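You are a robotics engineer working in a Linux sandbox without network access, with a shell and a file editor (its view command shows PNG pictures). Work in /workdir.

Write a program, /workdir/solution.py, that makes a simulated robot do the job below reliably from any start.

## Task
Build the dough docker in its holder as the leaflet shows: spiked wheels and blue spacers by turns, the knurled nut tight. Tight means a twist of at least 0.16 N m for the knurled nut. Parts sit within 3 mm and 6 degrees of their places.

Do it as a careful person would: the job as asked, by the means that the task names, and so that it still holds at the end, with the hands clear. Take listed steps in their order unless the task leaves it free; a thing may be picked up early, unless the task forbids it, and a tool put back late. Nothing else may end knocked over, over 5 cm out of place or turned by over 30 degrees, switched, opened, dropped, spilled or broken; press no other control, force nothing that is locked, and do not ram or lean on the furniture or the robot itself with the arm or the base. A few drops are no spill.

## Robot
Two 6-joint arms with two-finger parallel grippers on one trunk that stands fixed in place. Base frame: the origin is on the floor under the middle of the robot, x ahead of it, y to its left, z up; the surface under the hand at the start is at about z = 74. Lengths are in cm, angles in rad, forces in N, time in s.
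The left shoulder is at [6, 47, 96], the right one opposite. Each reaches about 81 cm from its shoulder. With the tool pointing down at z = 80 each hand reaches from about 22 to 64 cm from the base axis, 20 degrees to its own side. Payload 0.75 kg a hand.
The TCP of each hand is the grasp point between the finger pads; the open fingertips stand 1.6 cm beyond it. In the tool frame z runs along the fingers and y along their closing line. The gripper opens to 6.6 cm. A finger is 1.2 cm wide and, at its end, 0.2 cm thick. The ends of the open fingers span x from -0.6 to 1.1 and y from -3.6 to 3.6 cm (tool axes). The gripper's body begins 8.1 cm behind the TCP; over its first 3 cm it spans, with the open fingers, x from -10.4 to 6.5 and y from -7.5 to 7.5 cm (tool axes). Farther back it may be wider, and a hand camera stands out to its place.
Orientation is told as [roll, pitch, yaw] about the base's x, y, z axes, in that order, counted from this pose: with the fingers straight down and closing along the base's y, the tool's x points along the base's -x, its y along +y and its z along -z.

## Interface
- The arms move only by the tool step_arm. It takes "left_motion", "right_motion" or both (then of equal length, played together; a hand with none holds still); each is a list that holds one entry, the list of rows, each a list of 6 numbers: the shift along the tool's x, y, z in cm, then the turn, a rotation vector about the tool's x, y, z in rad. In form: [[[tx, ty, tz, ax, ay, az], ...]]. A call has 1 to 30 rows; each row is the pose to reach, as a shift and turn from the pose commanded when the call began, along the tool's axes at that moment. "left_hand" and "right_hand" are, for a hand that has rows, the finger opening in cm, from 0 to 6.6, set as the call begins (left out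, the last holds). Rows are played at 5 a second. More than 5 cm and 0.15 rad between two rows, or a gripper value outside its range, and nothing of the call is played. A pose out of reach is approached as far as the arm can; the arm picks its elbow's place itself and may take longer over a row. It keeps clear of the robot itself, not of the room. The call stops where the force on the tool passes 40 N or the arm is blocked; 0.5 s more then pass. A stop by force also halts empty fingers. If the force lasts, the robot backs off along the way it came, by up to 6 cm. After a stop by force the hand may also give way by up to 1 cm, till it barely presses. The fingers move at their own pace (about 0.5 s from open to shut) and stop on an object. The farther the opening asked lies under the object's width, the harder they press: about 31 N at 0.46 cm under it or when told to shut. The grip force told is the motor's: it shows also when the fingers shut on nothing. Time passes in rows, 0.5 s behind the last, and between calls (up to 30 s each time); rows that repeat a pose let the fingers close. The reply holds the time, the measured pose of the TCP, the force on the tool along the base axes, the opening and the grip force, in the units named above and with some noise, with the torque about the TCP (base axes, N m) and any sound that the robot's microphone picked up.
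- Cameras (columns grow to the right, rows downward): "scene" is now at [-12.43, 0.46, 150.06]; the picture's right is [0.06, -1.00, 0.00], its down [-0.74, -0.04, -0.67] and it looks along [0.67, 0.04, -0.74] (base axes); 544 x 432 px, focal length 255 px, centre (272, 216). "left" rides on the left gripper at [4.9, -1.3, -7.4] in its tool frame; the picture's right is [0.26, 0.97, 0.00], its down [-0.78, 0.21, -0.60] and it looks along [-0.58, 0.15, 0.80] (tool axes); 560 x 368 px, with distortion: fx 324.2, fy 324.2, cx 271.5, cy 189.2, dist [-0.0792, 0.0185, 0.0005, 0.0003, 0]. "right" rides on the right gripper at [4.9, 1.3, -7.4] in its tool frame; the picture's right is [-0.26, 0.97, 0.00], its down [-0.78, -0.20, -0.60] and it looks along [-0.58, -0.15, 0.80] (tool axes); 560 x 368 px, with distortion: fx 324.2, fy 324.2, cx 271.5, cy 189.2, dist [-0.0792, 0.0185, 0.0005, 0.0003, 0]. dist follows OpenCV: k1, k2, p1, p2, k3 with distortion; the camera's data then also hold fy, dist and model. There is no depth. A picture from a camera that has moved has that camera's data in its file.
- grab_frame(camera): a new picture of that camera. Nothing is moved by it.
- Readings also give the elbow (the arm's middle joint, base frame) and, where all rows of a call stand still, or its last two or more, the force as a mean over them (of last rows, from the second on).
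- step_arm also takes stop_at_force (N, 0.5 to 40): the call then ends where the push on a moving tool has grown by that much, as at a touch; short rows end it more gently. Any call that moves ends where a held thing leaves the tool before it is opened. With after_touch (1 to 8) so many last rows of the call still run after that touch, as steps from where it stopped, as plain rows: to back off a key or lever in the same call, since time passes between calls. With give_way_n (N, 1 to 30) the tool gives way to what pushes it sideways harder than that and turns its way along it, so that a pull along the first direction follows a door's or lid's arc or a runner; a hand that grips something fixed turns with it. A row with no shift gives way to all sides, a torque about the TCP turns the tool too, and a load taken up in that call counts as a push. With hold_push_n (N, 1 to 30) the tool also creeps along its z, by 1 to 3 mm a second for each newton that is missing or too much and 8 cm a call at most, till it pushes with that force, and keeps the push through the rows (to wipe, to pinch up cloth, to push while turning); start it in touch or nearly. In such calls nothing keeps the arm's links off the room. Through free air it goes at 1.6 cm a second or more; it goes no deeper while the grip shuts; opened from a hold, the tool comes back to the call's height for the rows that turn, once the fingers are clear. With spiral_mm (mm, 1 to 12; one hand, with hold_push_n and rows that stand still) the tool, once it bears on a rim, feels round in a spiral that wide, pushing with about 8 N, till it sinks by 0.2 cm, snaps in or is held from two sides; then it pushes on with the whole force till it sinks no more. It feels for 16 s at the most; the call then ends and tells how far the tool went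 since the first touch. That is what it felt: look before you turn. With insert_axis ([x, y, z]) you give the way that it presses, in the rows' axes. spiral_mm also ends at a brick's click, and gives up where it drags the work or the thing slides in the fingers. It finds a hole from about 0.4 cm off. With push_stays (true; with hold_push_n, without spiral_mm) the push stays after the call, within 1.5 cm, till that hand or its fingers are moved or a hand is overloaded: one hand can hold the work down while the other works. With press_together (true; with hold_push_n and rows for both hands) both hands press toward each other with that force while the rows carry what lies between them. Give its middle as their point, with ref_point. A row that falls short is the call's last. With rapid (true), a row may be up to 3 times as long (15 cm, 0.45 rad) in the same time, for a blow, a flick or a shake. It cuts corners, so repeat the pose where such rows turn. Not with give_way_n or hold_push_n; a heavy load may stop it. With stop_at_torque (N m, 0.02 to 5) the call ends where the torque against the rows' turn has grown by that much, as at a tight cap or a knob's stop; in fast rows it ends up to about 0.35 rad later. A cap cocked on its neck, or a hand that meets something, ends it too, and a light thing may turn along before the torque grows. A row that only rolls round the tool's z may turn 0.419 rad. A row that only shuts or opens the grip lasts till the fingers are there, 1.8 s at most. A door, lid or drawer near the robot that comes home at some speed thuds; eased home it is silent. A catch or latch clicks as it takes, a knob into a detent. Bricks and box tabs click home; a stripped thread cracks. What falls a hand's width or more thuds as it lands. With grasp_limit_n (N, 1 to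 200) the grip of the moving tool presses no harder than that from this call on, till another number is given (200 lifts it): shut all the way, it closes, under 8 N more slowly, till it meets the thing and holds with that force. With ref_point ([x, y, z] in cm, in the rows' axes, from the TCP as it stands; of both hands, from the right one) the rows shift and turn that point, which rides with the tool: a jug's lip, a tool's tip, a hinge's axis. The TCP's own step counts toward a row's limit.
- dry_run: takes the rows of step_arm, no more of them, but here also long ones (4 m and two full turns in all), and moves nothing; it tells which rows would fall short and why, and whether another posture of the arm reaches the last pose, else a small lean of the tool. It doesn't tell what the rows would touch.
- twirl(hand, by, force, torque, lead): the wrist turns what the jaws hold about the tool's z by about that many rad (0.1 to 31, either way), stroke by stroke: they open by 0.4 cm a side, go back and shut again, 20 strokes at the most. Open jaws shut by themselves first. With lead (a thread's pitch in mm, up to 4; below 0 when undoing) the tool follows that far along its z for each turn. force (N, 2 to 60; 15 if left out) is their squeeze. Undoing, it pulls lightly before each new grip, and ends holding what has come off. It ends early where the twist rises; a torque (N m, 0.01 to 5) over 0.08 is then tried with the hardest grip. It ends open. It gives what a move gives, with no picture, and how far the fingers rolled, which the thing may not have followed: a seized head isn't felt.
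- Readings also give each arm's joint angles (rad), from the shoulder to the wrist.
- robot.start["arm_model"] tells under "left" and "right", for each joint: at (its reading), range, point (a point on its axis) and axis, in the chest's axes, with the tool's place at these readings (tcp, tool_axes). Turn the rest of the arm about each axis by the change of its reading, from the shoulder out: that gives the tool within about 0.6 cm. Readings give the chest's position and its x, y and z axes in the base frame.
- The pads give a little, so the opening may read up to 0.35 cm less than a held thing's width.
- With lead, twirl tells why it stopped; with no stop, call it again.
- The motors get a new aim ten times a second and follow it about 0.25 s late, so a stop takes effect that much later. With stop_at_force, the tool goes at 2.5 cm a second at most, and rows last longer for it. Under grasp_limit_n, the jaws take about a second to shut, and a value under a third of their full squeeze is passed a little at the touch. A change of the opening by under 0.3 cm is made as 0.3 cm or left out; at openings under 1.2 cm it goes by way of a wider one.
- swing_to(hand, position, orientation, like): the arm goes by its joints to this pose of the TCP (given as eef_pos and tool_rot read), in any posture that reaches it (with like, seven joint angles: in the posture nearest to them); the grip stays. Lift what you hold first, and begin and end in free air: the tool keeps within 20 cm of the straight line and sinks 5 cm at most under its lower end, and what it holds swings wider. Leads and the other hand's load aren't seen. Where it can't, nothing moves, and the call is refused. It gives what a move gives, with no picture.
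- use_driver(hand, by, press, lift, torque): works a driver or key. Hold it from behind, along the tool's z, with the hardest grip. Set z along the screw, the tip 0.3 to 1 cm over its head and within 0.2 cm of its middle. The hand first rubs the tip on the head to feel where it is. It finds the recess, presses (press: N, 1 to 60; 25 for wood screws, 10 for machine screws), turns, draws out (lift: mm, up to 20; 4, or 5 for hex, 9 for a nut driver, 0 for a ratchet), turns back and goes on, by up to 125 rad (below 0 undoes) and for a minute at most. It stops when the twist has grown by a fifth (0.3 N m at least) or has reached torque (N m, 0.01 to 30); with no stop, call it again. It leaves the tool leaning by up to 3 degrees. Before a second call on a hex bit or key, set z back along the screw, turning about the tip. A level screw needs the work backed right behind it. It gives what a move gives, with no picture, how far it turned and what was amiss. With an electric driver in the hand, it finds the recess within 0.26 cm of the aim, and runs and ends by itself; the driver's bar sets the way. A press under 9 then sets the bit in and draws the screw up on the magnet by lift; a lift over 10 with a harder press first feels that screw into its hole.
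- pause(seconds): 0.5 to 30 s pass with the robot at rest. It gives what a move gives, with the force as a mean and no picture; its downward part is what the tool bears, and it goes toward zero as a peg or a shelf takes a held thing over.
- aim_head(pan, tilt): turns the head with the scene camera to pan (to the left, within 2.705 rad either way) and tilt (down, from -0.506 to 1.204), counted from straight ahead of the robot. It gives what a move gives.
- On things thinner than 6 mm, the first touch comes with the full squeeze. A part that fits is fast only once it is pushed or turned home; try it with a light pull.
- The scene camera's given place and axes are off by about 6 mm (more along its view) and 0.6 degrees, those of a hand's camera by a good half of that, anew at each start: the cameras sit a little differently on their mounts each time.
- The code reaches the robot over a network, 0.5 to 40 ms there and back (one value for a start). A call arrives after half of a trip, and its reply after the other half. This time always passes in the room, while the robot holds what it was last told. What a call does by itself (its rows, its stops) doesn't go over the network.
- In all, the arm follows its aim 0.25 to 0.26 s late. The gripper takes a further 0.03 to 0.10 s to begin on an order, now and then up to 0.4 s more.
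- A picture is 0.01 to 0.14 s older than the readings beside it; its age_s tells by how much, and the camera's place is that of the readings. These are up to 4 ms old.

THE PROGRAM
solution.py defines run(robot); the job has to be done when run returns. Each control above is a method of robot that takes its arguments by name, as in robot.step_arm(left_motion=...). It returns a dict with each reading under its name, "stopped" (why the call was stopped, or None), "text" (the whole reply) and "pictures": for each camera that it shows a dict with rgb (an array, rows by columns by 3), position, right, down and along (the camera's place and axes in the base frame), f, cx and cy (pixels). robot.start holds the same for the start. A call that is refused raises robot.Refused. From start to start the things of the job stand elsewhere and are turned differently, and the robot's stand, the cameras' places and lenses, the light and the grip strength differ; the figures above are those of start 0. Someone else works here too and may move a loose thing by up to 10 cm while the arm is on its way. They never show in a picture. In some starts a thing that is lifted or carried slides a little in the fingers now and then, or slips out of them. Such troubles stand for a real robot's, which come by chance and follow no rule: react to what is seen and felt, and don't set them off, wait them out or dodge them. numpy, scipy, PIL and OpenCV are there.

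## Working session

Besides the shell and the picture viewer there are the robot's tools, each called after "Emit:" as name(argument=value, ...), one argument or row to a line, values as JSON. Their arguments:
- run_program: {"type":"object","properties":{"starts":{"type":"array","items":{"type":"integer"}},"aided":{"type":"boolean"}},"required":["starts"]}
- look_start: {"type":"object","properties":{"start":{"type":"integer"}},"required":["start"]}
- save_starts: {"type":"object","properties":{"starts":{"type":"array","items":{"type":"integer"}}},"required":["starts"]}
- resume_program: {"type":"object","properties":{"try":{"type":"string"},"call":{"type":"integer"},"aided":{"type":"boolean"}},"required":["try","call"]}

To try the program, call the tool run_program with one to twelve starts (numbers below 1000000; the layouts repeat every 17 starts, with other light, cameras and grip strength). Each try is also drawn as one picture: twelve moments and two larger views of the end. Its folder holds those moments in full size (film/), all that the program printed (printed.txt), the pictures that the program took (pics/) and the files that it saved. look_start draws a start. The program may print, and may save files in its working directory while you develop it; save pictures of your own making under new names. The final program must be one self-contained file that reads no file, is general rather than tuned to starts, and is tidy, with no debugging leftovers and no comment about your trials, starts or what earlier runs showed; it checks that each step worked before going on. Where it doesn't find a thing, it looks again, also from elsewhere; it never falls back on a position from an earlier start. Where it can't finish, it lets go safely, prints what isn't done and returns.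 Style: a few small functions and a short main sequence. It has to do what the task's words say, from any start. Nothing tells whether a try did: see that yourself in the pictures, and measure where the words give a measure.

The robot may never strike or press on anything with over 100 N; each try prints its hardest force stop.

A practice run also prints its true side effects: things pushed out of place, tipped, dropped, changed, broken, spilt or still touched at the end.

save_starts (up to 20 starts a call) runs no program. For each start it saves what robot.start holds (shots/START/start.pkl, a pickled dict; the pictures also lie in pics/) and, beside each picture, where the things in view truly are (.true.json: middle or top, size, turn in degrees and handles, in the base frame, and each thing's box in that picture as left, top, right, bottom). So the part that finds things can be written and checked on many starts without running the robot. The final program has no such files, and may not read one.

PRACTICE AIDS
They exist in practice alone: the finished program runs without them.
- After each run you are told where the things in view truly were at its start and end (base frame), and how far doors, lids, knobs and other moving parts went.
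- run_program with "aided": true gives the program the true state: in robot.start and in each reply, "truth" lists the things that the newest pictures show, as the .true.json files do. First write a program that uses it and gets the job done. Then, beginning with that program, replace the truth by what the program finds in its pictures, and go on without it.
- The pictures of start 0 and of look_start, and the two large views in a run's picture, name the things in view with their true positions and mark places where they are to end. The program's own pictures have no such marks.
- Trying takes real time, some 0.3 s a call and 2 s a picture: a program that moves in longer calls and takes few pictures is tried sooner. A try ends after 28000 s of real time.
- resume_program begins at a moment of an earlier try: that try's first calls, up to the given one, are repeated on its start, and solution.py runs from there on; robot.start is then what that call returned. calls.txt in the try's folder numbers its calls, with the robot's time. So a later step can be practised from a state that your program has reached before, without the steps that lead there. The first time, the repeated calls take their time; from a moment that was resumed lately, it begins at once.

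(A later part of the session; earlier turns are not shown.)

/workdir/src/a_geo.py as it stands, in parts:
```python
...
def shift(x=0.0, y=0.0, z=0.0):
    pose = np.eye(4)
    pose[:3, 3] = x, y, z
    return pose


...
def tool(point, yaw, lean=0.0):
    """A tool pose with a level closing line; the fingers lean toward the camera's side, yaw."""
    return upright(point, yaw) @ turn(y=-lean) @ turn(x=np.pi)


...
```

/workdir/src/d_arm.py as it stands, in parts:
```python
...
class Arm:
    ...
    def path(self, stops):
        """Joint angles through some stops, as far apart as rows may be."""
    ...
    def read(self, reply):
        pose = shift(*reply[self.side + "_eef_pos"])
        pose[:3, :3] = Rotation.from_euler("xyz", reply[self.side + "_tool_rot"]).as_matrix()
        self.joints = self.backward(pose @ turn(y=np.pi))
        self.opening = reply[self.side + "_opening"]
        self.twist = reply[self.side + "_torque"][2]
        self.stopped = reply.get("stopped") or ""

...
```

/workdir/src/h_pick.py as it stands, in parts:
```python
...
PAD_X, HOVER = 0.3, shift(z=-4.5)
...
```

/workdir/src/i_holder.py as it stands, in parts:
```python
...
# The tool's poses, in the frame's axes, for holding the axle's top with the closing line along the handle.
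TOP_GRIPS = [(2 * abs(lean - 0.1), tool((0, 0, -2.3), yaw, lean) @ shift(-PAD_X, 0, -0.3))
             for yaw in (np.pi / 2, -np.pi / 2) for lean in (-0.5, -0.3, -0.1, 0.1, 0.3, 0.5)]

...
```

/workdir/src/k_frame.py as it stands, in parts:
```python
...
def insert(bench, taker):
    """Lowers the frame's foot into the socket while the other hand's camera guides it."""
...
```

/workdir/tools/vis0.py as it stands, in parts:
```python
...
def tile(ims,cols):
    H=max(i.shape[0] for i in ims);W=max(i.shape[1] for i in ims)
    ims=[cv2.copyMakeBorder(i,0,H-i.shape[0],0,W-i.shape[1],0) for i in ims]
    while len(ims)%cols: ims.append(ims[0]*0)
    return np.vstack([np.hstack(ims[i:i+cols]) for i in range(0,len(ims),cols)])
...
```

View /workdir/v/b.png

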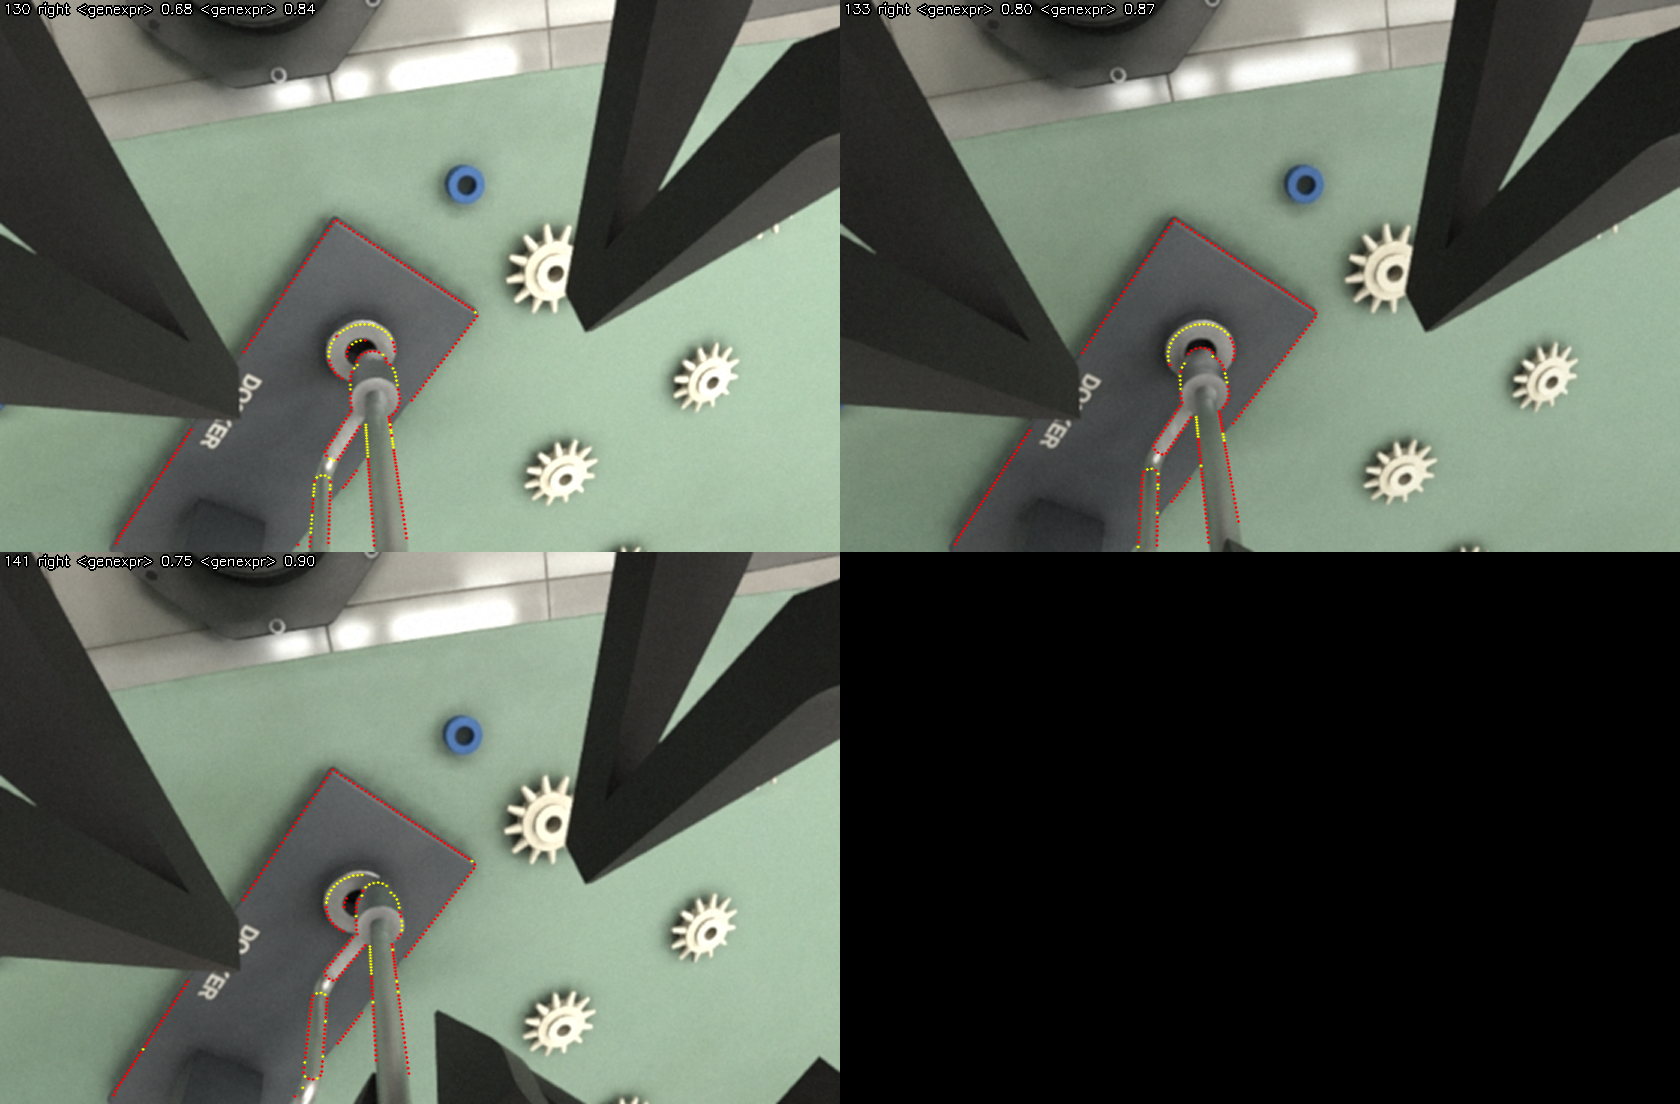

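View /workdir/v/a.png

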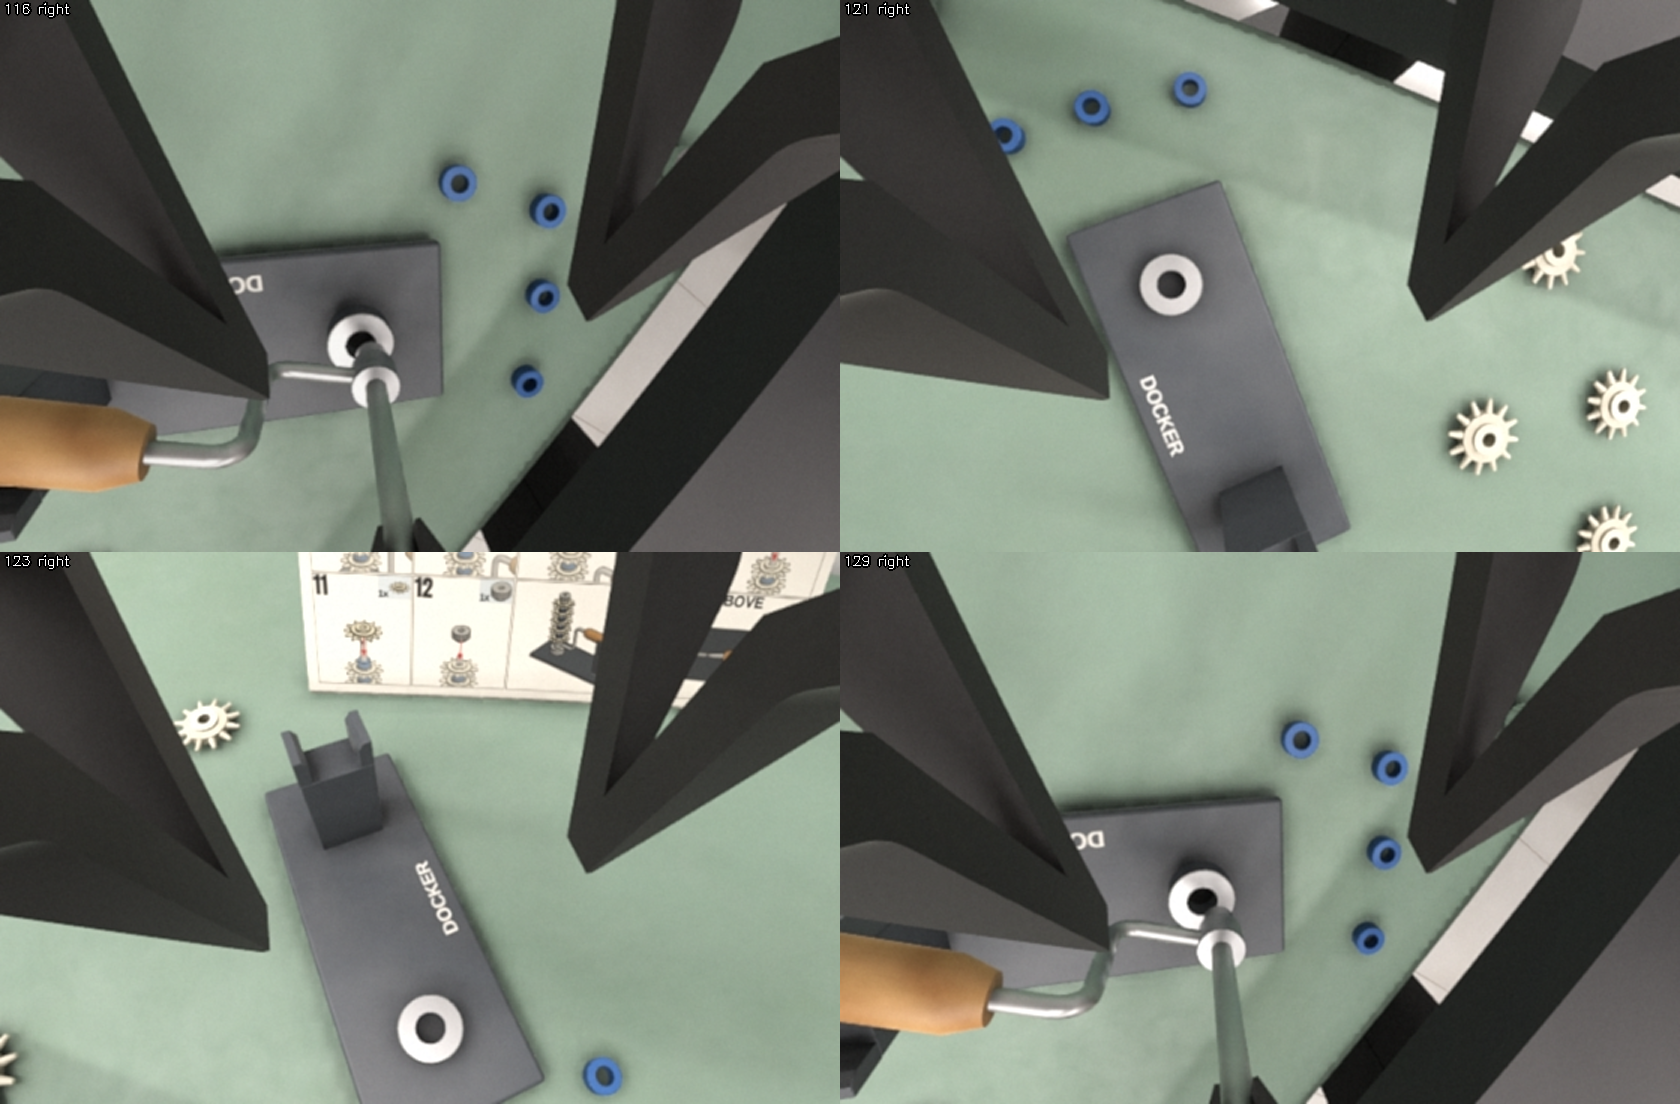

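```bash
cd /workdir && ls -t dev | head -40; for r in 015 016 017 018; do echo == $r; tail -n 40 runs/${r}_start7/printed.txt | cut -c1-220; done
```

```text
all.py
f1.py
harness.py
e11.py
e10.py
e9.py
e8.py
e7.py
e6.py
e5.py
e4.py
e3.py
e2.py
e1.py
== 015
[36 76s] picked ([35.9, -29.8, 79.9], -98.0, 89) exp (array([ 35.73, -29.62,  79.78]), -98, 89) 2.41 22.1 None
[38 78s] up ([35.6, -30.0, 89.7], -98.0, 88) exp (array([ 35.42, -29.9 ,  89.54]), -98, 88) 2.41 21.7 None
[39 80s]   way ([32.4, -17.9, 91.5], -113.0, 69) exp (array([ 32.15, -17.68,  91.4 ]), -113, 69) 2.41 22.1 None
[40 82s]   way ([30.5, -6.2, 94.9], -136.0, 43) exp (array([30.25, -5.91, 94.92]), -136, 43) 2.41 22.1 None
[41 83s]   way ([30.9, 3.0, 95.3], -157.0, 14) exp (array([30.81,  3.39, 95.35]), -157, 14) 2.41 21.6 None
[42 84s]   way ([32.4, 6.4, 94.9], -165.0, 1) exp (array([32.29,  6.72, 95.04]), -165, 0) 2.41 21.8 None
[44 84s] end; real 37 cpu 2
== 016
[36 76s] picked ([35.5, -29.8, 79.8], -98.0, 88) exp (array([ 35.44, -29.71,  79.66]), -98, 88) 2.41 22.2 [-0.1, 0.2, -4.2]
[36 76s] [0.0, 0.39999999999999997, 0.8, 0.4]
[38 81s] out ([32.1, 5.9, 94.3], -164.0, 2) exp (array([32.04,  6.26, 94.35]), -164, 2) 2.41 21.7 [-1.9, -2.0, -1.0]
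[41 83s] == mark hover
[46 88s] both ([32.2, 6.0, 94.3], -164.0, 2) exp (array([32.04,  6.26, 94.35]), -164, 2) 0.94 21.6 [-0.4, 0.7, 0.3]
[47 90s] released ([32.3, 6.1, 94.1], -165.0, 2) exp (array([32.04,  6.26, 94.35]), -164, 2) 0.94 21.6 [-0.4, 0.7, 0.3]
[50 92s] back ([32.3, 6.1, 94.1], -165.0, 2) exp (array([32.04,  6.26, 94.35]), -164, 2) 0.94 21.6 [-0.4, 0.7, 0.3]
[57 102s] above ([44.0, -2.1, 86.2], -94.0, 2) exp (array([44.17, -2.03, 86.57]), -94, 0) 0.95 22.5 [2.6, -1.8, 0.9]
[57 102s] [44.32 -0.47] ('holder', [44.3, -0.9, 79.4], -94.0, 0)
[57 102s] == mark above
Traceback (most recent call last):
  File "solution.py", line 1002, in run
    DEV['bench']=b; experiment(b)
                    ~~~~~~~~~~^^^
  File "solution.py", line 1027, in experiment
    p=(b.holder.pose@SOCKET)[:3,3]+(0,0,5); o=b.choose([x._replace(cost=-x.cost) for x in b.viewpoints(arm,p,24)]); b.travel(arm,o.poses[0],OPEN); b.look(arm)
                                                                                                                    ~~~~~~~~^^^^^^^^^^^^^^^^^^^^^
  File "solution.py", line 619, in travel
    if arm.follow(self.route(arm, goal), opening):
                  ~~~~~~~~~~^^^^^^^^^^^
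  File "solution.py", line 614, in route
    raise Unfinished(f"no free way for the {arm.side} arm")
<run_path>.Unfinished: no free way for the right arm
[57 102s] end; real 61 cpu 2
== 017
Traceback (most recent call last):
  File "solution.py", line 1002, in run
    DEV['bench']=b; experiment(b)
                    ~~~~~~~~~~^^^
  File "solution.py", line 1014, in experiment
    p=(b.holder.pose@SOCKET)[:3,3]+(0,0,5); o=b.choose([x._replace(cost=3*abs(x.cost-.55)) for x in b.viewpoints(arm,p,24)]); b.travel(arm,o.poses[0],OPEN); b.look(arm)
                                                                                                                              ~~~~~~~~^^^^^^^^^^^^^^^^^^^^^
  File "solution.py", line 619, in travel
    if arm.follow(self.route(arm, goal), opening):
                  ~~~~~~~~~~^^^^^^^^^^^
  File "solution.py", line 614, in route
    raise Unfinished(f"no free way for the {arm.side} arm")
<run_path>.Unfinished: no free way for the right arm
[57 0s] end; real 0 cpu 1
== 018
[60 108s] 2.5 ([44.0, -2.0, 85.2], -94.0, 2) exp (array([44.22, -1.88, 85.54]), -94, 0) 0.95 22.3 [2.8, -2.3, 0.1]
     lag [-0.02  0.15 -0.11]
[62 109s] 1.6 ([44.1, -2.2, 84.9], -94.0, 2) exp (array([44.27, -2.09, 85.21]), -94, 0) 0.95 21.5 [-0.4, 0.1, 0.5]
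     lag [ 0.02 -0.    0.38]
[64 110s] 1 ([44.0, -2.2, 84.4], -95.0, 2) exp (array([44.34, -2.17, 84.78]), -94, 1) 0.95 22.1 [1.1, -1.0, 4.1]
     lag [ 0.09 -0.06  0.52]
[66 111s] 0.4 ([44.1, -2.3, 84.2], -95.0, 3) exp (array([44.54, -2.38, 84.82]), -94, 1) 0.95 21.8 [0.4, -0.6, 7.5]
     lag [ 0.23 -0.23  1.09]
[68 112s] -0.4 ([44.2, -2.4, 84.1], -95.0, 4) exp (array([44.84, -2.68, 84.68]), -94, 2) 1.0 22.0 [3.0, -2.6, 11.1]
     lag [ 0.43 -0.43  1.63]
[71 115s] let go ([44.1, -2.3, 83.2], -94.0, 0) exp (array([44.78, -2.61, 84.65]), -94, 2) 2.96 0.1 [2.2, -1.9, 0.4]
[74 117s] end ([44.1, -2.3, 83.2], -94.0, 0) exp  2.96 0.0 [0.5, -0.6, -2.3]
[74 117s] == mark frame in
[74 117s] end; real 31 cpu 1
```

```bash
cd /workdir && cat tools/calls.py; python3 tools/calls.py 030_start6 124 141 | cut -c1-260;  python3 tools/calls.py 030_start10 103 129 | cut -c1-260
```

```text
import sys
exec(open('/workdir/tools/lib.py').read())
run,lo,hi=sys.argv[1],int(sys.argv[2]),int(sys.argv[3])
for e in log(run):
    if e[0]=='call' and lo<=e[1]<=hi:
        k,r=e[3],e[4]; side='left' if 'left_motion' in k or 'left' in k.values() else 'right'
        print(e[1],e[2],side,len(k.get(side+'_motion',[[]])[0]),k.get(side+'_hand'),*[r.get(side+x) for x in ('_eef_pos','_opening','_gripper_force','_contact_force')],r.get('stopped') or '')
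124 step_arm right 16 None [33.43, -41.9, 101.07] 6.58 0.1 [2.7, 1.0, 0.8] 
125 step_arm left 30 None [39.84, 5.03, 92.97] 0.92 33.4 [-3.0, 3.4, 0.3] 
126 step_arm left 2 None [39.78, 4.93, 92.65] 0.92 32.9 [-3.7, 4.7, -0.9] 
127 step_arm right 25 6.6 [31.52, 6.57, 92.22] 6.58 0.0 [-0.1, -5.1, 0.2] 
128 step_arm left 2 None [40.03, 4.61, 91.62] 0.92 34.0 [-0.5, -0.5, -0.1] 
129 step_arm left 2 None [39.91, 4.7, 91.47] 0.92 33.3 [1.6, -3.2, -0.2] 
130 grab_frame right 0 None None None None None 
131 step_arm left 2 None [40.0, 4.7, 90.85] 0.92 33.4 [3.4, -4.1, 4.0] 
132 step_arm left 2 None [40.07, 4.72, 90.81] 0.92 33.1 [-2.3, 2.9, 7.1] 
133 grab_frame right 0 None None None None None 
134 step_arm left 2 None [40.46, 4.77, 90.8] 0.93 33.0 [-0.8, -1.6, 15.7] 
135 step_arm left 2 None [40.41, 4.91, 90.78] 0.93 32.7 [-0.3, 0.9, 17.3] 
136 step_arm left 2 None [40.49, 4.78, 90.47] 0.94 33.1 [-1.3, 1.7, 17.2] 
137 step_arm left 3 None [40.47, 4.94, 89.38] 0.92 32.7 [0.7, -2.0, 19.2] 
138 step_arm left 3 None [40.49, 4.91, 88.59] 0.92 33.0 [0.0, -1.2, 20.1] 
139 step_arm left 4 2.8 [40.53, 4.86, 88.63] 2.81 0.0 [2.6, -2.5, 0.3] 
140 step_arm left 4 None [39.58, 5.98, 89.42] 2.82 0.7 [-0.6, -0.6, -2.4] 
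141 grab_frame right 0 None None None None None 
103 step_arm left 4 0.0 [33.18, 7.47, 100.01] 0.9 29.6 [0.9, -2.0, 2.0] 
104 step_arm right 4 6.6 [27.48, 17.54, 95.8] 6.6 0.0 [-0.4, -1.4, 0.2] 
105 step_arm right 4 None [23.04, 15.47, 96.22] 6.6 0.1 [0.6, 4.8, -1.7] 
106 step_arm left 17 None [34.28, 42.04, 100.58] 0.92 29.9 [1.8, -1.6, -1.5] 
107 step_arm right 30 None [37.13, -41.06, 100.71] 6.6 0.0 [2.9, 0.4, 0.2] 
108 step_arm right 4 None [34.27, -42.0, 101.28] 6.6 0.2 [2.8, 0.7, 0.7] 
109 grab_frame right 0 None None None None None 
110 step_arm right 21 6.6 [33.05, -4.77, 97.24] 6.6 0.1 [-1.0, -4.5, -0.7] 
111 grab_frame right 0 None None None None None 
112 step_arm right 22 None [34.44, -42.36, 101.07] 6.6 0.0 [3.4, 0.4, 0.4] 
113 step_arm left 28 None [34.59, -11.65, 93.03] 0.92 30.5 [-0.8, 3.2, -1.7] 
114 step_arm right 13 6.6 [40.25, -18.13, 91.9] 6.6 0.0 [-3.1, -2.6, 0.5] 
115 step_arm left 3 None [34.65, -11.44, 91.42] 0.92 30.0 [2.1, -5.1, -1.3] 
116 grab_frame right 0 None None None None None 
117 step_arm left 27 None [34.21, 42.07, 100.79] 0.92 29.9 [2.7, -0.8, -1.9] 
118 step_arm right 13 None [34.32, -42.45, 101.17] 6.6 0.0 [2.4, 1.2, -0.1] 
119 grab_frame right 0 None None None None None 
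120 step_arm right 25 6.6 [33.1, -8.48, 96.86] 6.6 0.0 [-0.8, -3.0, -0.7] 
121 grab_frame right 0 None None None None None 
122 step_arm right 27 6.6 [36.25, -10.39, 97.3] 6.6 0.0 [-3.0, -3.1, -0.7] 
123 grab_frame right 0 None None None None None 
124 step_arm right 10 None [34.23, -42.29, 101.15] 6.6 0.1 [2.4, 0.1, 1.4] 
125 step_arm left 28 None [34.6, -11.76, 92.75] 0.92 29.9 [-3.0, 4.6, -2.9] 
126 step_arm right 13 6.6 [40.47, -18.17, 91.86] 6.6 0.1 [-4.1, -2.2, 1.0] 
127 step_arm left 2 None [34.74, -11.6, 91.31] 0.92 30.3 [2.7, -5.9, -1.9] 
128 step_arm left 2 None [34.82, -11.44, 91.48] 0.92 30.5 [2.9, -7.4, -2.5] 
129 grab_frame right 0 None None None None None 
```

```bash
cd /workdir && ls runs/016_start7/pics runs/018_start7/pics runs/017_start7/pics; cat dev/e6.py | head -60; cat tools/mock.py
```

```text
runs/016_start7/pics:
040_right.json
040_right.png
042_right.json
042_right.png
050_right.json
050_right.png
052_left.json
052_left.png
053_right.json
053_right.png
058_left.json
058_left.png
062_right.json
062_right.png
063_left.json
063_left.png
072_left.json
072_left.png

runs/017_start7/pics:
073_left.json
073_left.png

runs/018_start7/pics:
074_left.json
074_left.png
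077_right.json
077_right.png
079_right.json
079_right.png
081_right.json
081_right.png
083_right.json
083_right.png
085_right.json
085_right.png
087_right.json
087_right.png
088_left.json
088_left.png
092_left.json
092_left.png
093_right.json
093_right.png
def pr(tag,arm,kind,held):
    p=(arm.pose@held@shift(z=kind.thickness/2))[:3,3]; T=true(kind.name,p)
    say(tag,brief(T[0])[1:] if T else None,'exp',p,arm.opening,arm.reply[arm.side+'_gripper_force'],arm.reply.get(arm.side+'_contact_force'))
def experiment(b):
    arm=b.left; b.park(b.right); arm.grip(OPEN)
    for kind,lean,dy in ((WHEEL,0,0),(WHEEL,0,.26),(WHEEL,.5,0),(SPACER,0,0),(SPACER,.5,0),(NUT,0,0)):
        thing=min([t for t in b.things if t.kind is kind],key=lambda t:norm(t.pose[:2,3]-(35,20)))
        got=pick(b,thing,lambda t:[o for o in part_grips(b,t._replace(pose=t.pose@turn(z=dy)),[lean],0 if kind is NUT else PAD_X) if o.arm is arm])
        if not got: say('failed',kind.name,lean); continue
        _,held=got; home=arm.pose; pr(f'{kind.name} {lean} {dy}',arm,kind,held); arm.load=np.array([[*held[:3,3],kind.radius]])
        v=b.look(arm); f=v.fit(kind.solids,arm.pose@held,[.3,.3,.3,.05,.05,.1],(16,10,6,3,2)); say(f.support,step_between(arm.pose@held,f.pose))
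        o=b.choose(over_axle(b,arm,held),but=[b.built])
        if o and not dy:
            b.travel(arm,o.poses[2]); b.look(arm); pr('beside',arm,kind,held); arm.slide(o.poses[3]); b.look(arm); arm.slide(o.poses[0]); b.look(arm); b.travel(arm,home)
        arm.slide(lifted(home,-4.8),free=False); arm.grip(min(OPEN,2*kind.radius+1.5)); b.things.append(Thing(kind,upright((*(arm.pose@held)[:2,3],TABLE),heading(arm.pose@held)))); arm.load=arm.load[:0]; arm.slide(arm.pose@HOVER)
    mark(b,'tried')
import sys,traceback
exec(open('/workdir/tools/lib.py').read())
np.set_printoptions(precision=1,suppress=True)
LEAF={0:(76.3,11),1:(57.3,8),2:(54.7,4),3:(66.5,-7),4:(73.7,8),5:(54.2,-7),6:(72.2,-10),7:(61.7,0),8:(50,-1),9:(68.2,3),10:(58,-12),11:(66,5),12:(64.7,0),13:(51.5,11),14:(58.2,-5),15:(66.5,-12),16:(68,-10)}
EXTRA={2:[(SPACER,(28.5,18)),(SPACER,(26.4,10.2)),(SPACER,(24.6,-.4)),(SPACER,(23.5,4.6)),(NUT,(18.8,-4.6))],8:[(SPACER,p) for p in ((34.1,-14),(30.1,-8.5),(31.6,-1.2),(25.3,-10.6))]+[(NUT,(21.6,-30.7))],5:[(SPACER,(21.2,7.3))],6:[(SPACER,(47.8,-1.7))],13:[(NUT,(18.6,-7))]}
class World:
    class Refused(Exception): pass
    def __init__(s,n,seed=0):
        s.start=start(n); s.rng=rng=np.random.default_rng(seed*100+n); s.things=[]; s.t=0; s.calls=0; s.pics=0; s.on=[]; s.turned=0; s.notes=[]
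        s.leaf=Obstacle(shift(LEAF[n][0]+10,LEAF[n][1]),(10,21),0,100)
        for t in things(n):
            c=np.r_[t['centre'][:2],TABLE]; y=np.radians(t['yaw']); k=t['name'].split()[-1]
            if k=='holder': s.holder=Thing(HOLDER,upright(c,y))
            elif k=='frame': s.things.append(Thing(LYING_FRAMES[int(rng.integers(2)) if seed else 0],upright(c,y)))
            elif k!='leaflet': s.things.append(Thing(dict(wheel=WHEEL,spacer=SPACER,nut=NUT)[k],upright(c,y)))
        for k,p in EXTRA.get(n,[]):
            t=Thing(k,upright((*p,TABLE)))
            if not overlaps(t,s.things): s.things.append(t)
        def okay(t): 
            rest=[o for o in s.things+[s.holder] if o is not t]; P=apply(t.pose,np.vstack([q.corners for q in t.kind.solids]))
            return not overlaps(t,rest,1.5) and not any(overlaps(o,[t],1.5) for o in rest) and P[:,0].min()>18.5 and gap(s.leaf,P).min()>1 and abs(P[:,1]).max()<52
        for kind,cnt in ((SPACER,4),(NUT,1)):
            while sum(t.kind is kind for t in s.things)<cnt:
                t=Thing(kind,upright((s.holder.pose[0,3]-rng.uniform(10,22),s.holder.pose[1,3]+rng.uniform(-18,12),TABLE)))
                if okay(t): s.things.append(t)
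        if seed:
            for t in [s.holder]+list(rng.choice(s.things,2)):
                old=t.pose
                for _ in range(200):
                    t.pose=shift(*rng.uniform(-7,7,2))@old@turn(z=rng.normal(0,.15))
                    if okay(t): break
                else: t.pose=old
        s.state={k:v for k,v in s.start.items() if k!='pictures'}; s.cmd={}; s.at={}; s.held={'left':None,'right':None}
        s.arm={a:Arm(s,a,np.zeros(12)) for a in ('left','right')}
        for a in s.arm: s.cmd[a]=s.arm[a].aim; s.at[a]=s.cmd[a]; s.state[a+'_torque']=[0,0,0]
    def reply(s,**k):
        for a,p in s.at.items():
            s.state[a+'_eef_pos']=p[:3,3]; s.state[a+'_tool_rot']=Rotation.from_matrix((p@turn(y=np.pi))[:3,:3]).as_euler('xyz')
        s.calls+=1; return dict(s.state,**dict(dict(stopped=None,text=''),**k))
    def aim_head(s,**k): return s.reply()
    def hand(s,a,o):
        p=s.at[a]; pad=apply(p,(.3,0,.8)); h=s.held[a]
        if o>0:
            s.state[a+'_opening']=o; s.held[a]=None
            if h and h[0] is not s.holder and not s.held['left' if a=='right' else 'right']:
                t=h[0]; seat=s.holder.pose@SEAT
                if norm(t.pose[:2,3]-seat[:2,3])<.5:
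                    if t not in s.on: s.on.append(t)
                    if t in s.things: s.things.remove(t)
                elif t.kind.radius: assert t.pose[2,3]<TABLE+.5,'dropped'; s.notes.append('moved '+t.kind.name)
                else:
                    s.notes.append('frame put down'); t.kind=max(LYING_FRAMES,key=lambda K:(t.pose@inverse(K.lying))[2,2]); t.pose=t.pose@inverse(t.kind.lying)
        elif not h:
            s.state[a+'_opening']=0
            for t in s.things+[s.holder]+[x for x in s.on if x.kind is NUT]:
                if t.kind is HOLDER: c=[(apply(t.pose@SOCKET,(0,0,1.8)),3.6)]
                elif t.kind.radius: c=[(apply(t.pose,(0,0,.7)),2*t.kind.radius)]
                else:
                    F=t.pose if t.kind is FRAME else t.pose@t.kind.lying; c=[(apply(F,(9.9,0,HANDLE_Z)),2.6),(apply(F,(0,0,-2.5)),1.)]
                for q,w in c:
                    if norm(q-pad)<1.1:
                        if t.kind.lying is not None: t.pose=t.pose@t.kind.lying; t.kind=FRAME
                        s.held[a]=(t,inverse(p)@t.pose); s.state[a+'_opening']=w-.12
    def step_arm(s,**k):
        a='left' if 'left_motion' in k else 'right'; rows=k[a+'_motion'][0]; base=s.cmd[a]; arm=s.arm[a]; assert 1<=len(rows)<=30
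        if a+'_hand' in k: assert 0<=k[a+'_hand']<=6.6; s.hand(a,k[a+'_hand'])
        s.t+=len(rows)/5+.5; out={}
        if 'spiral_mm' in k:
            t=s.held[a][0]; rows=[step_between(base,lifted(base,(s.holder.pose@SEAT)[2,3]-.55-t.pose[2,3]))]; out=dict(stopped='measured one'); base=s.cmd[a]=s.at[a]
        for r in rows:
            p=base@moved(r); d=step_between(s.cmd[a],p); roll=norm(d[:5])<1e-6
            if norm(d[:3])>5 or norm(d[3:])>(.419 if roll else .15): raise s.Refused(f'row too long {d}')
            if not arm.reaches(p,-.02): s.notes.append('REACH '+caller()); s.cmd[a]=s.at[a]; return s.reply(text='out of reach')
            h=s.held[a]; s.cmd[a]=p; q=arm.backward(p); fr=arm.friction(q)*('spiral_mm' not in k); arm.joints=np.clip(arm.joints,q-fr,q+fr); p=s.at[a]=arm.forward(arm.joints); arm.opening=s.state[a+'_opening']
            if h and h[0] is s.holder:
                way=(p@h[1]@SOCKET-s.holder.pose@SOCKET)[:3,3]*(1,1,0); way=way*max(0,1-2/(norm(way)+1e-9)); s.holder.pose=trail(s.holder.pose,way,20)[-1].pose
                s.pulled=getattr(s,'pulled',0)+norm(way)
                for t in s.things:
                    if overlaps(t,[s.holder],-.1): s.notes.append('PUSHED '+t.kind.name)
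            elif h and h[0] in s.on:
                s.turned+=d[5]; s.state[a+'_torque']=[0,0,.3 if s.turned>38 else .05]
                if s.turned>38 and 'stop_at_torque' in k: s.cmd[a]=p; return s.reply(stopped='torque; measured one')
            elif h: h[0].pose=p@h[1]
            B=arm.balls(arm.joints); held=[x[0] for x in s.held.values() if x]; pad=apply(p,(0,0,1))
            O=[('leaf',s.leaf),('slab',ROBOT_BASE),('table',Obstacle(np.eye(4),(200,200),0,TABLE-.3))]+[('holder',o) for o in footprint(s.holder)[2*int(norm(pad-apply(s.holder.pose@SOCKET,(0,0,2)))<5):]]+[(t.kind.name,o) for t in s.things if t not in held and norm(t.pose[:3,3]-pad)>(3 if t.kind.radius else 10) for o in footprint(t)]
            if s.on: O+=[('axle',Obstacle(s.holder.pose@SOCKET,(0,0),.4,91.2))]*int(norm(pad-(s.holder.pose@SEAT)[:3,3])>6)
            for name,o in O:
                b_=gap(o,B[:,:3])+(.25*(B[:,2]-TABLE) if name=='leaf' else 0); u=B[:,2]-o.top; g=(np.hypot(np.maximum(b_,0),np.maximum(u,0))+np.minimum(np.maximum(b_,u),0)-B[:,3]).min()
                if g<-.2: s.notes.append(f'HIT {name} {caller()}')
            oa=s.arm['left' if a=='right' else 'right']; C=oa.balls(oa.joints)
            if (norm(B[:,None,:3]-C[:,:3],axis=2)-C[:,3]-B[:,None,3]).min()<0: s.notes.append('HIT arm '+caller())
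        return s.reply(**out)
def caller(): return '>'.join(f.name for f in traceback.extract_stack() if f.name not in ('<module>','caller','step_arm','play','follow','attempt','run','one','<listcomp>'))
class Oracle:
    def __init__(s,w,pose): s.w,s.pose=w,pose; w.pics+=1
    def hide(s,*a): pass
    def sees(s,p):
        q=apply(inverse(s.pose),p); return q[2]>0 and abs(q[0]/q[2])<.85 and abs(q[1]/q[2])<.57
    def seek(s,solids,guess,*a):
        c=[t for t in s.w.things+s.w.on+[s.w.holder] if t.kind.solids is solids]; t=min(c,key=lambda t:norm(t.pose[:3,3]-guess[:3,3]))
        p=t.pose
        if t.kind is FRAME and t in s.w.on: p=s.w.holder.pose@SEAT
        if t.kind is NUT and t in s.w.on: p=shift(*t.pose[:3,3])
        return Fit(p,float(norm(p[:3,3]-guess[:3,3])<2 and s.sees(apply(p,(0,0,-12) if t.kind is FRAME else (-7.5,0,2) if t.kind is HOLDER else (0,0,0)))),None)
Arm.look=lambda s:Oracle(s.robot,s.camera(s.joints,s.errors))
Bench.learn_mount=lambda s,a:True
def head_view(b):
    for a in b.arms: b.park(a)
    return Oracle(b.robot,camera_pose(b.robot.start['pictures']['scene']))
def find_leaflet(b,v): b.room=np.clip(gap(b.robot.leaf,GRID),-50,50); b.bare[:]=(GRID[...,0]>20)&(abs(GRID[...,1])<56)
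Bench.find_holder=lambda s,v,sp:Fit(s.robot.holder.pose,1.,None)
def lfh(s,a,v): s.holder=Thing(HOLDER,s.robot.holder.pose); return True
Bench.learn_from_holder=lfh
def note(s,v): s.things=[Thing(t.kind,t.pose) for t in s.robot.things if t.kind is not FRAME and not any(h and h[0] is t for h in s.robot.held.values())]
def note2(s,v): note(s,v); s.seen|=norm(GRID-v.pose[:2,3],axis=2)<25
Bench.note=note2
def find_tip(views,guess,reach):
    w=views[0].w; tip=(w.holder.pose@SEAT if w.on else [t for t in w.things if t.kind is FRAME][0].pose)[:3,3]; return tip,float(all(v.sees(tip) for v in views))
tops_stack=lambda *a:True
_U=Unfinished.__init__
def one(n,seed):
    w=World(n,seed); h0=w.holder.pose; t=time.time(); run(w)
    print(f'== {n}/{seed} on {len(w.on)} t {w.t:.0f} calls {w.calls} pics {w.pics} cpu {time.time()-t:.0f} pulled {getattr(w,"pulled",0):.0f} socket {(h0@SOCKET)[:2,3]}->{(w.holder.pose@SOCKET)[:2,3]} yaw {np.degrees(heading(h0)):.0f}->{np.degrees(heading(w.holder.pose)):.0f}',dict(Counter(w.notes)),flush=True)
if __name__=='__main__':
    for a in sys.argv[1:]:
        n,_,seed=a.partition('/'); one(int(n),int(seed or 0))
```

```bash
cd /workdir && python3 - <<'E'
import cv2,sys
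sys.path.insert(0,'tools')
from vis0 import tile
ims=[cv2.resize(cv2.imread(f),None,fx=1.5,fy=1.5,interpolation=cv2.INTER_CUBIC) for f in ['runs/016_start7/pics/072_left.png','runs/018_start7/pics/074_left.png','runs/018_start7/pics/088_left.png','runs/018_start7/pics/092_left.png']]
cv2.imwrite('v/a.png',tile(ims,2))
E
cp tools/mock.py /tmp/mock_a.py; (OMP_NUM_THREADS=1 python3 tools/mock.py 0 1 2 3 4 5 6 7 8 > /tmp/m1.txt 2>&1 &  OMP_NUM_THREADS=1 python3 tools/mock.py 9 10 11 12 13 14 15 16 > /tmp/m2.txt 2>&1; wait); grep == /tmp/m1.txt /tmp/m2.txt | cut -c12-
```

```text
:== 0/0 on 11 t 472 calls 268 pics 65 cpu 21 pulled 13 socket [61.7 11.6]->[49.7 15.5] yaw -112->-78 {}
:== 1/0 on 11 t 500 calls 283 pics 66 cpu 27 pulled 10 socket [ 40.2 -12. ]->[36.2 -3. ] yaw 100->92 {'moved wheel': 1}
:== 2/0 on 11 t 437 calls 246 pics 61 cpu 8 pulled 0 socket [38.   8.5]->[38.   8.5] yaw -90->-90 {}
:== 3/0 on 11 t 528 calls 301 pics 68 cpu 41 pulled 14 socket [51.8 -2.6]->[40.7  6.5] yaw -76->-57 {'moved spacer': 2, 'moved wheel': 1}
:== 4/0 on 11 t 492 calls 279 pics 66 cpu 29 pulled 13 socket [58.4  9.4]->[45.4 11.4] yaw -104->-67 {'moved spacer': 1}
:== 5/0 on 11 t 486 calls 270 pics 64 cpu 22 pulled 8 socket [46.7  1. ]->[44.7  9. ] yaw -94->-88 {'moved wheel': 1}
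:== 6/0 on 11 t 578 calls 315 pics 70 cpu 39 pulled 19 socket [60.8  1.5]->[42.1  6.8] yaw -100->-54 {'moved spacer': 3}
:== 7/0 on 11 t 434 calls 247 pics 61 cpu 5 pulled 0 socket [44.8  6.6]->[44.8  6.6] yaw -94->-94 {}
:== 8/0 on 11 t 495 calls 280 pics 65 cpu 28 pulled 8 socket [42.8 -2.8]->[36.8  3.2] yaw -93->-78 {'moved spacer': 2}
:== 9/0 on 11 t 461 calls 259 pics 63 cpu 17 pulled 4 socket [43.9  3.5]->[41.9  7.5] yaw -2->-13 {}
:== 10/0 on 11 t 505 calls 282 pics 66 cpu 24 pulled 13 socket [ 45.2 -16.8]->[36.1 -8.8] yaw 71->36 {'moved spacer': 1}
:== 11/0 on 11 t 493 calls 279 pics 67 cpu 27 pulled 20 socket [54.1 -8. ]->[46.5 10.7] yaw 112->111 {}
:== 12/0 on 11 t 535 calls 301 pics 68 cpu 46 pulled 12 socket [51.4  1. ]->[40.4  6. ] yaw -90->-63 {'moved wheel': 1, 'moved spacer': 2}
:== 13/0 on 11 t 479 calls 271 pics 64 cpu 22 pulled 4 socket [38.4 -7.4]->[34.4 -5.4] yaw 91->79 {'moved wheel': 1}
:== 14/0 on 11 t 526 calls 294 pics 67 cpu 25 pulled 16 socket [ 45.3 -16.7]->[35.3 -4.8] yaw 105->77 {'moved wheel': 2}
:== 15/0 on 11 t 598 calls 344 pics 73 cpu 59 pulled 18 socket [53.4 -4.6]->[39.5 -4.5] yaw -150->-121 {'moved spacer': 4, 'moved wheel': 1, 'moved nut': 1}
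:== 16/0 on 11 t 532 calls 295 pics 67 cpu 33 pulled 11 socket [48.4 -2.9]->[40.5  5.1] yaw -77->-64 {'moved spacer': 1, 'moved wheel': 1}
```

View /workdir/v/a.png

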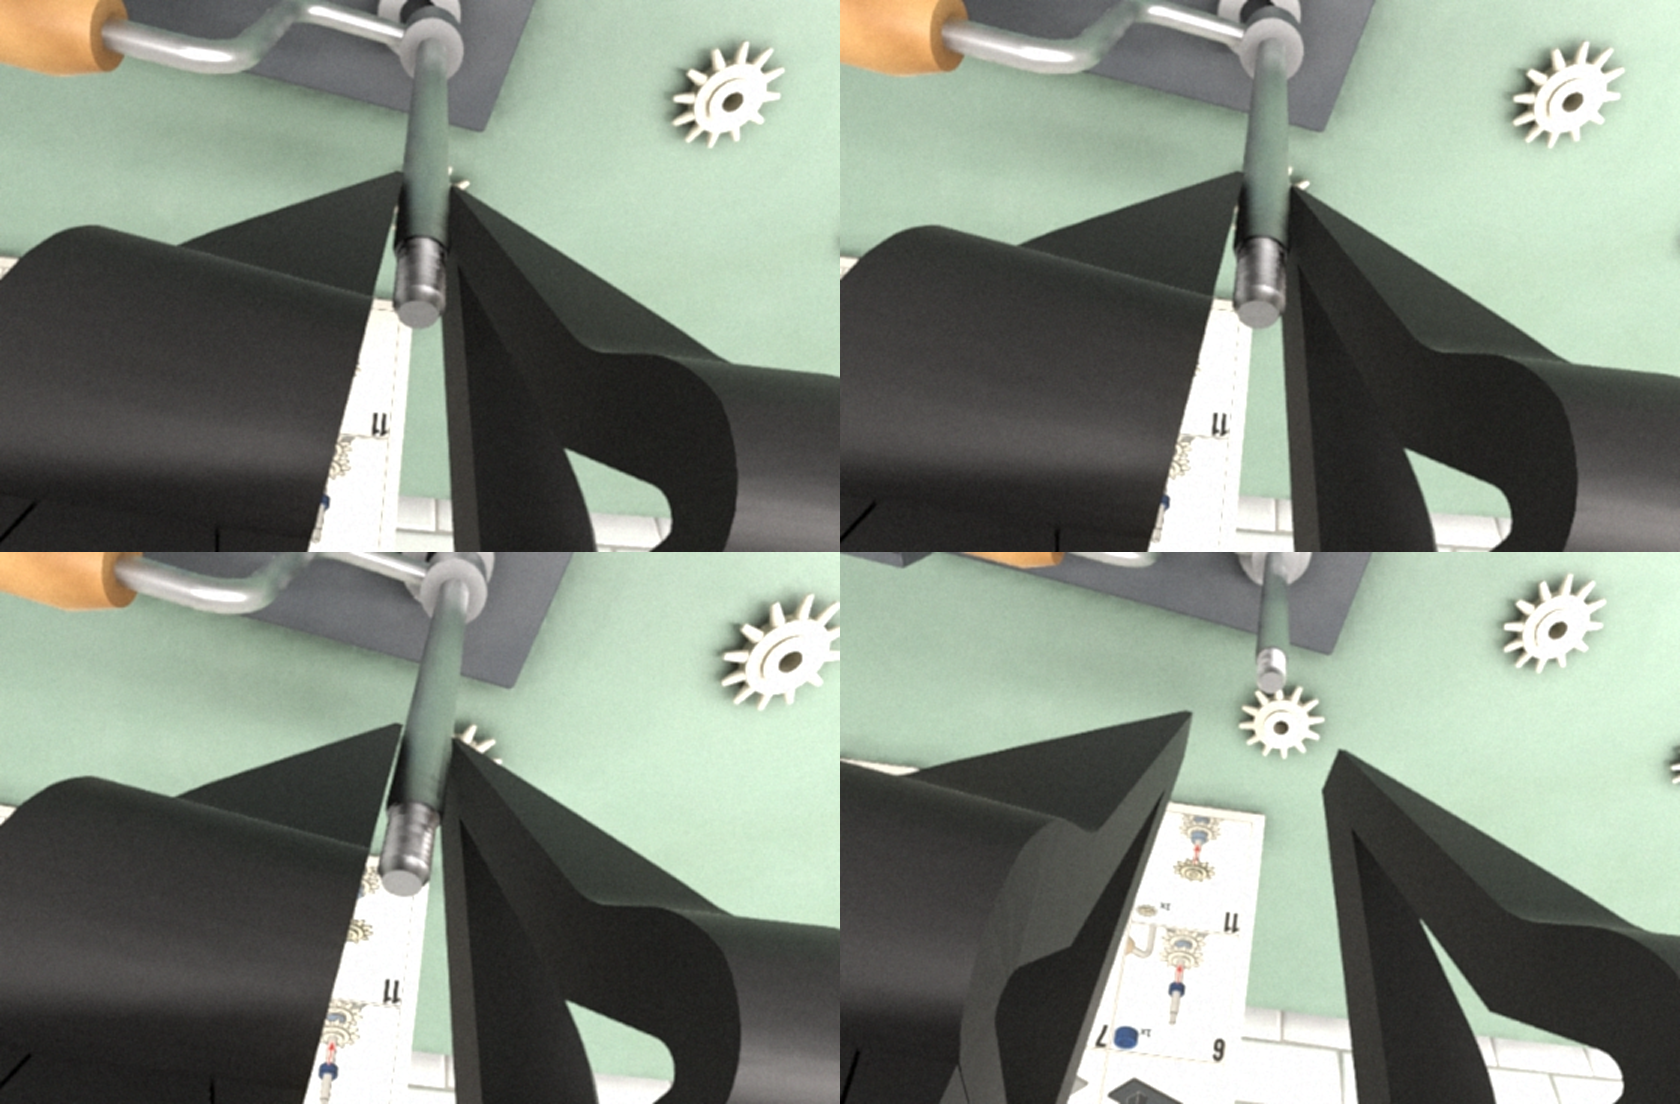

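```bash
cd /workdir && cp -r src src_v1 && python3 - <<'E'
import re
s=open('src/i_holder.py').read()
s=s.replace("""TOP_GRIPS = [(2 * abs(lean - 0.1), tool((0, 0, -2.3), yaw, lean) @ shift(-PAD_X, 0, -0.3))
             for yaw in (np.pi / 2, -np.pi / 2) for lean in (-0.5, -0.3, -0.1, 0.1, 0.3, 0.5)]""","""TOP_GRIPS = [(0, tool((0, 0, -2.3), yaw, 0.2) @ shift(-PAD_X, 0, -0.3)) for yaw in (np.pi / 2, -np.pi / 2)]""")
open('src/i_holder.py','w').write(s)
E
(OMP_NUM_THREADS=1 python3 tools/mock.py 0 1 2 3 4 5 6 7 8 > /tmp/m1.txt 2>&1 &  OMP_NUM_THREADS=1 python3 tools/mock.py 9 10 11 12 13 14 15 16 > /tmp/m2.txt 2>&1; wait); cat /tmp/m1.txt /tmp/m2.txt | grep -v built
```

```text
== 0/0 on 11 t 472 calls 268 pics 65 cpu 18 pulled 13 socket [61.7 11.6]->[49.7 15.5] yaw -112->-78 {}
== 1/0 on 11 t 489 calls 278 pics 66 cpu 23 pulled 16 socket [ 40.2 -12. ]->[36.2  3. ] yaw 100->94 {'moved wheel': 1, 'HIT slab set_frame>bring_holder>pull>withdraw>slide': 2}
== 2/0 on 11 t 432 calls 246 pics 61 cpu 6 pulled 0 socket [38.   8.5]->[38.   8.5] yaw -90->-90 {}
== 3/0 on 11 t 529 calls 301 pics 68 cpu 35 pulled 14 socket [51.8 -2.6]->[40.7  6.5] yaw -76->-57 {'moved spacer': 2, 'moved wheel': 1}
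== 4/0 on 11 t 492 calls 279 pics 66 cpu 28 pulled 13 socket [58.4  9.4]->[45.4 11.4] yaw -104->-67 {'moved spacer': 1}
== 5/0 on 11 t 485 calls 270 pics 64 cpu 21 pulled 8 socket [46.7  1. ]->[44.7  9. ] yaw -94->-88 {'moved wheel': 1}
== 6/0 on 11 t 577 calls 315 pics 70 cpu 38 pulled 19 socket [60.8  1.5]->[42.1  6.8] yaw -100->-54 {'moved spacer': 3}
== 7/0 on 11 t 433 calls 247 pics 61 cpu 5 pulled 0 socket [44.8  6.6]->[44.8  6.6] yaw -94->-94 {}
== 8/0 on 11 t 495 calls 280 pics 65 cpu 26 pulled 8 socket [42.8 -2.8]->[36.8  3.2] yaw -93->-78 {'moved spacer': 2}
== 9/0 on 11 t 462 calls 259 pics 63 cpu 13 pulled 4 socket [43.9  3.5]->[41.9  7.5] yaw -2->-13 {}
== 10/0 on 11 t 585 calls 319 pics 70 cpu 34 pulled 23 socket [ 45.2 -16.8]->[32.1  1.1] yaw 71->7 {'moved spacer': 1, 'moved wheel': 2}
== 11/0 on 11 t 493 calls 279 pics 67 cpu 22 pulled 20 socket [54.1 -8. ]->[46.5 10.7] yaw 112->111 {}
== 12/0 on 11 t 536 calls 301 pics 68 cpu 43 pulled 12 socket [51.4  1. ]->[40.4  6. ] yaw -90->-63 {'moved wheel': 1, 'moved spacer': 2}
== 13/0 on 11 t 498 calls 282 pics 65 cpu 28 pulled 7 socket [38.4 -7.4]->[34.4 -1.4] yaw 91->78 {'moved wheel': 2}
Setback: no free way for the right arm
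== 14/0 on 11 t 571 calls 308 pics 71 cpu 27 pulled 19 socket [ 45.3 -16.7]->[33.6 -2.1] yaw 105->76 {'moved wheel': 2}
== 15/0 on 11 t 564 calls 313 pics 69 cpu 33 pulled 17 socket [53.4 -4.6]->[40.5  6.4] yaw -150->-104 {'moved spacer': 2, 'moved wheel': 1, 'moved nut': 1}
== 16/0 on 11 t 532 calls 295 pics 67 cpu 31 pulled 11 socket [48.4 -2.9]->[40.5  5.1] yaw -77->-64 {'moved spacer': 1, 'moved wheel': 1}
```

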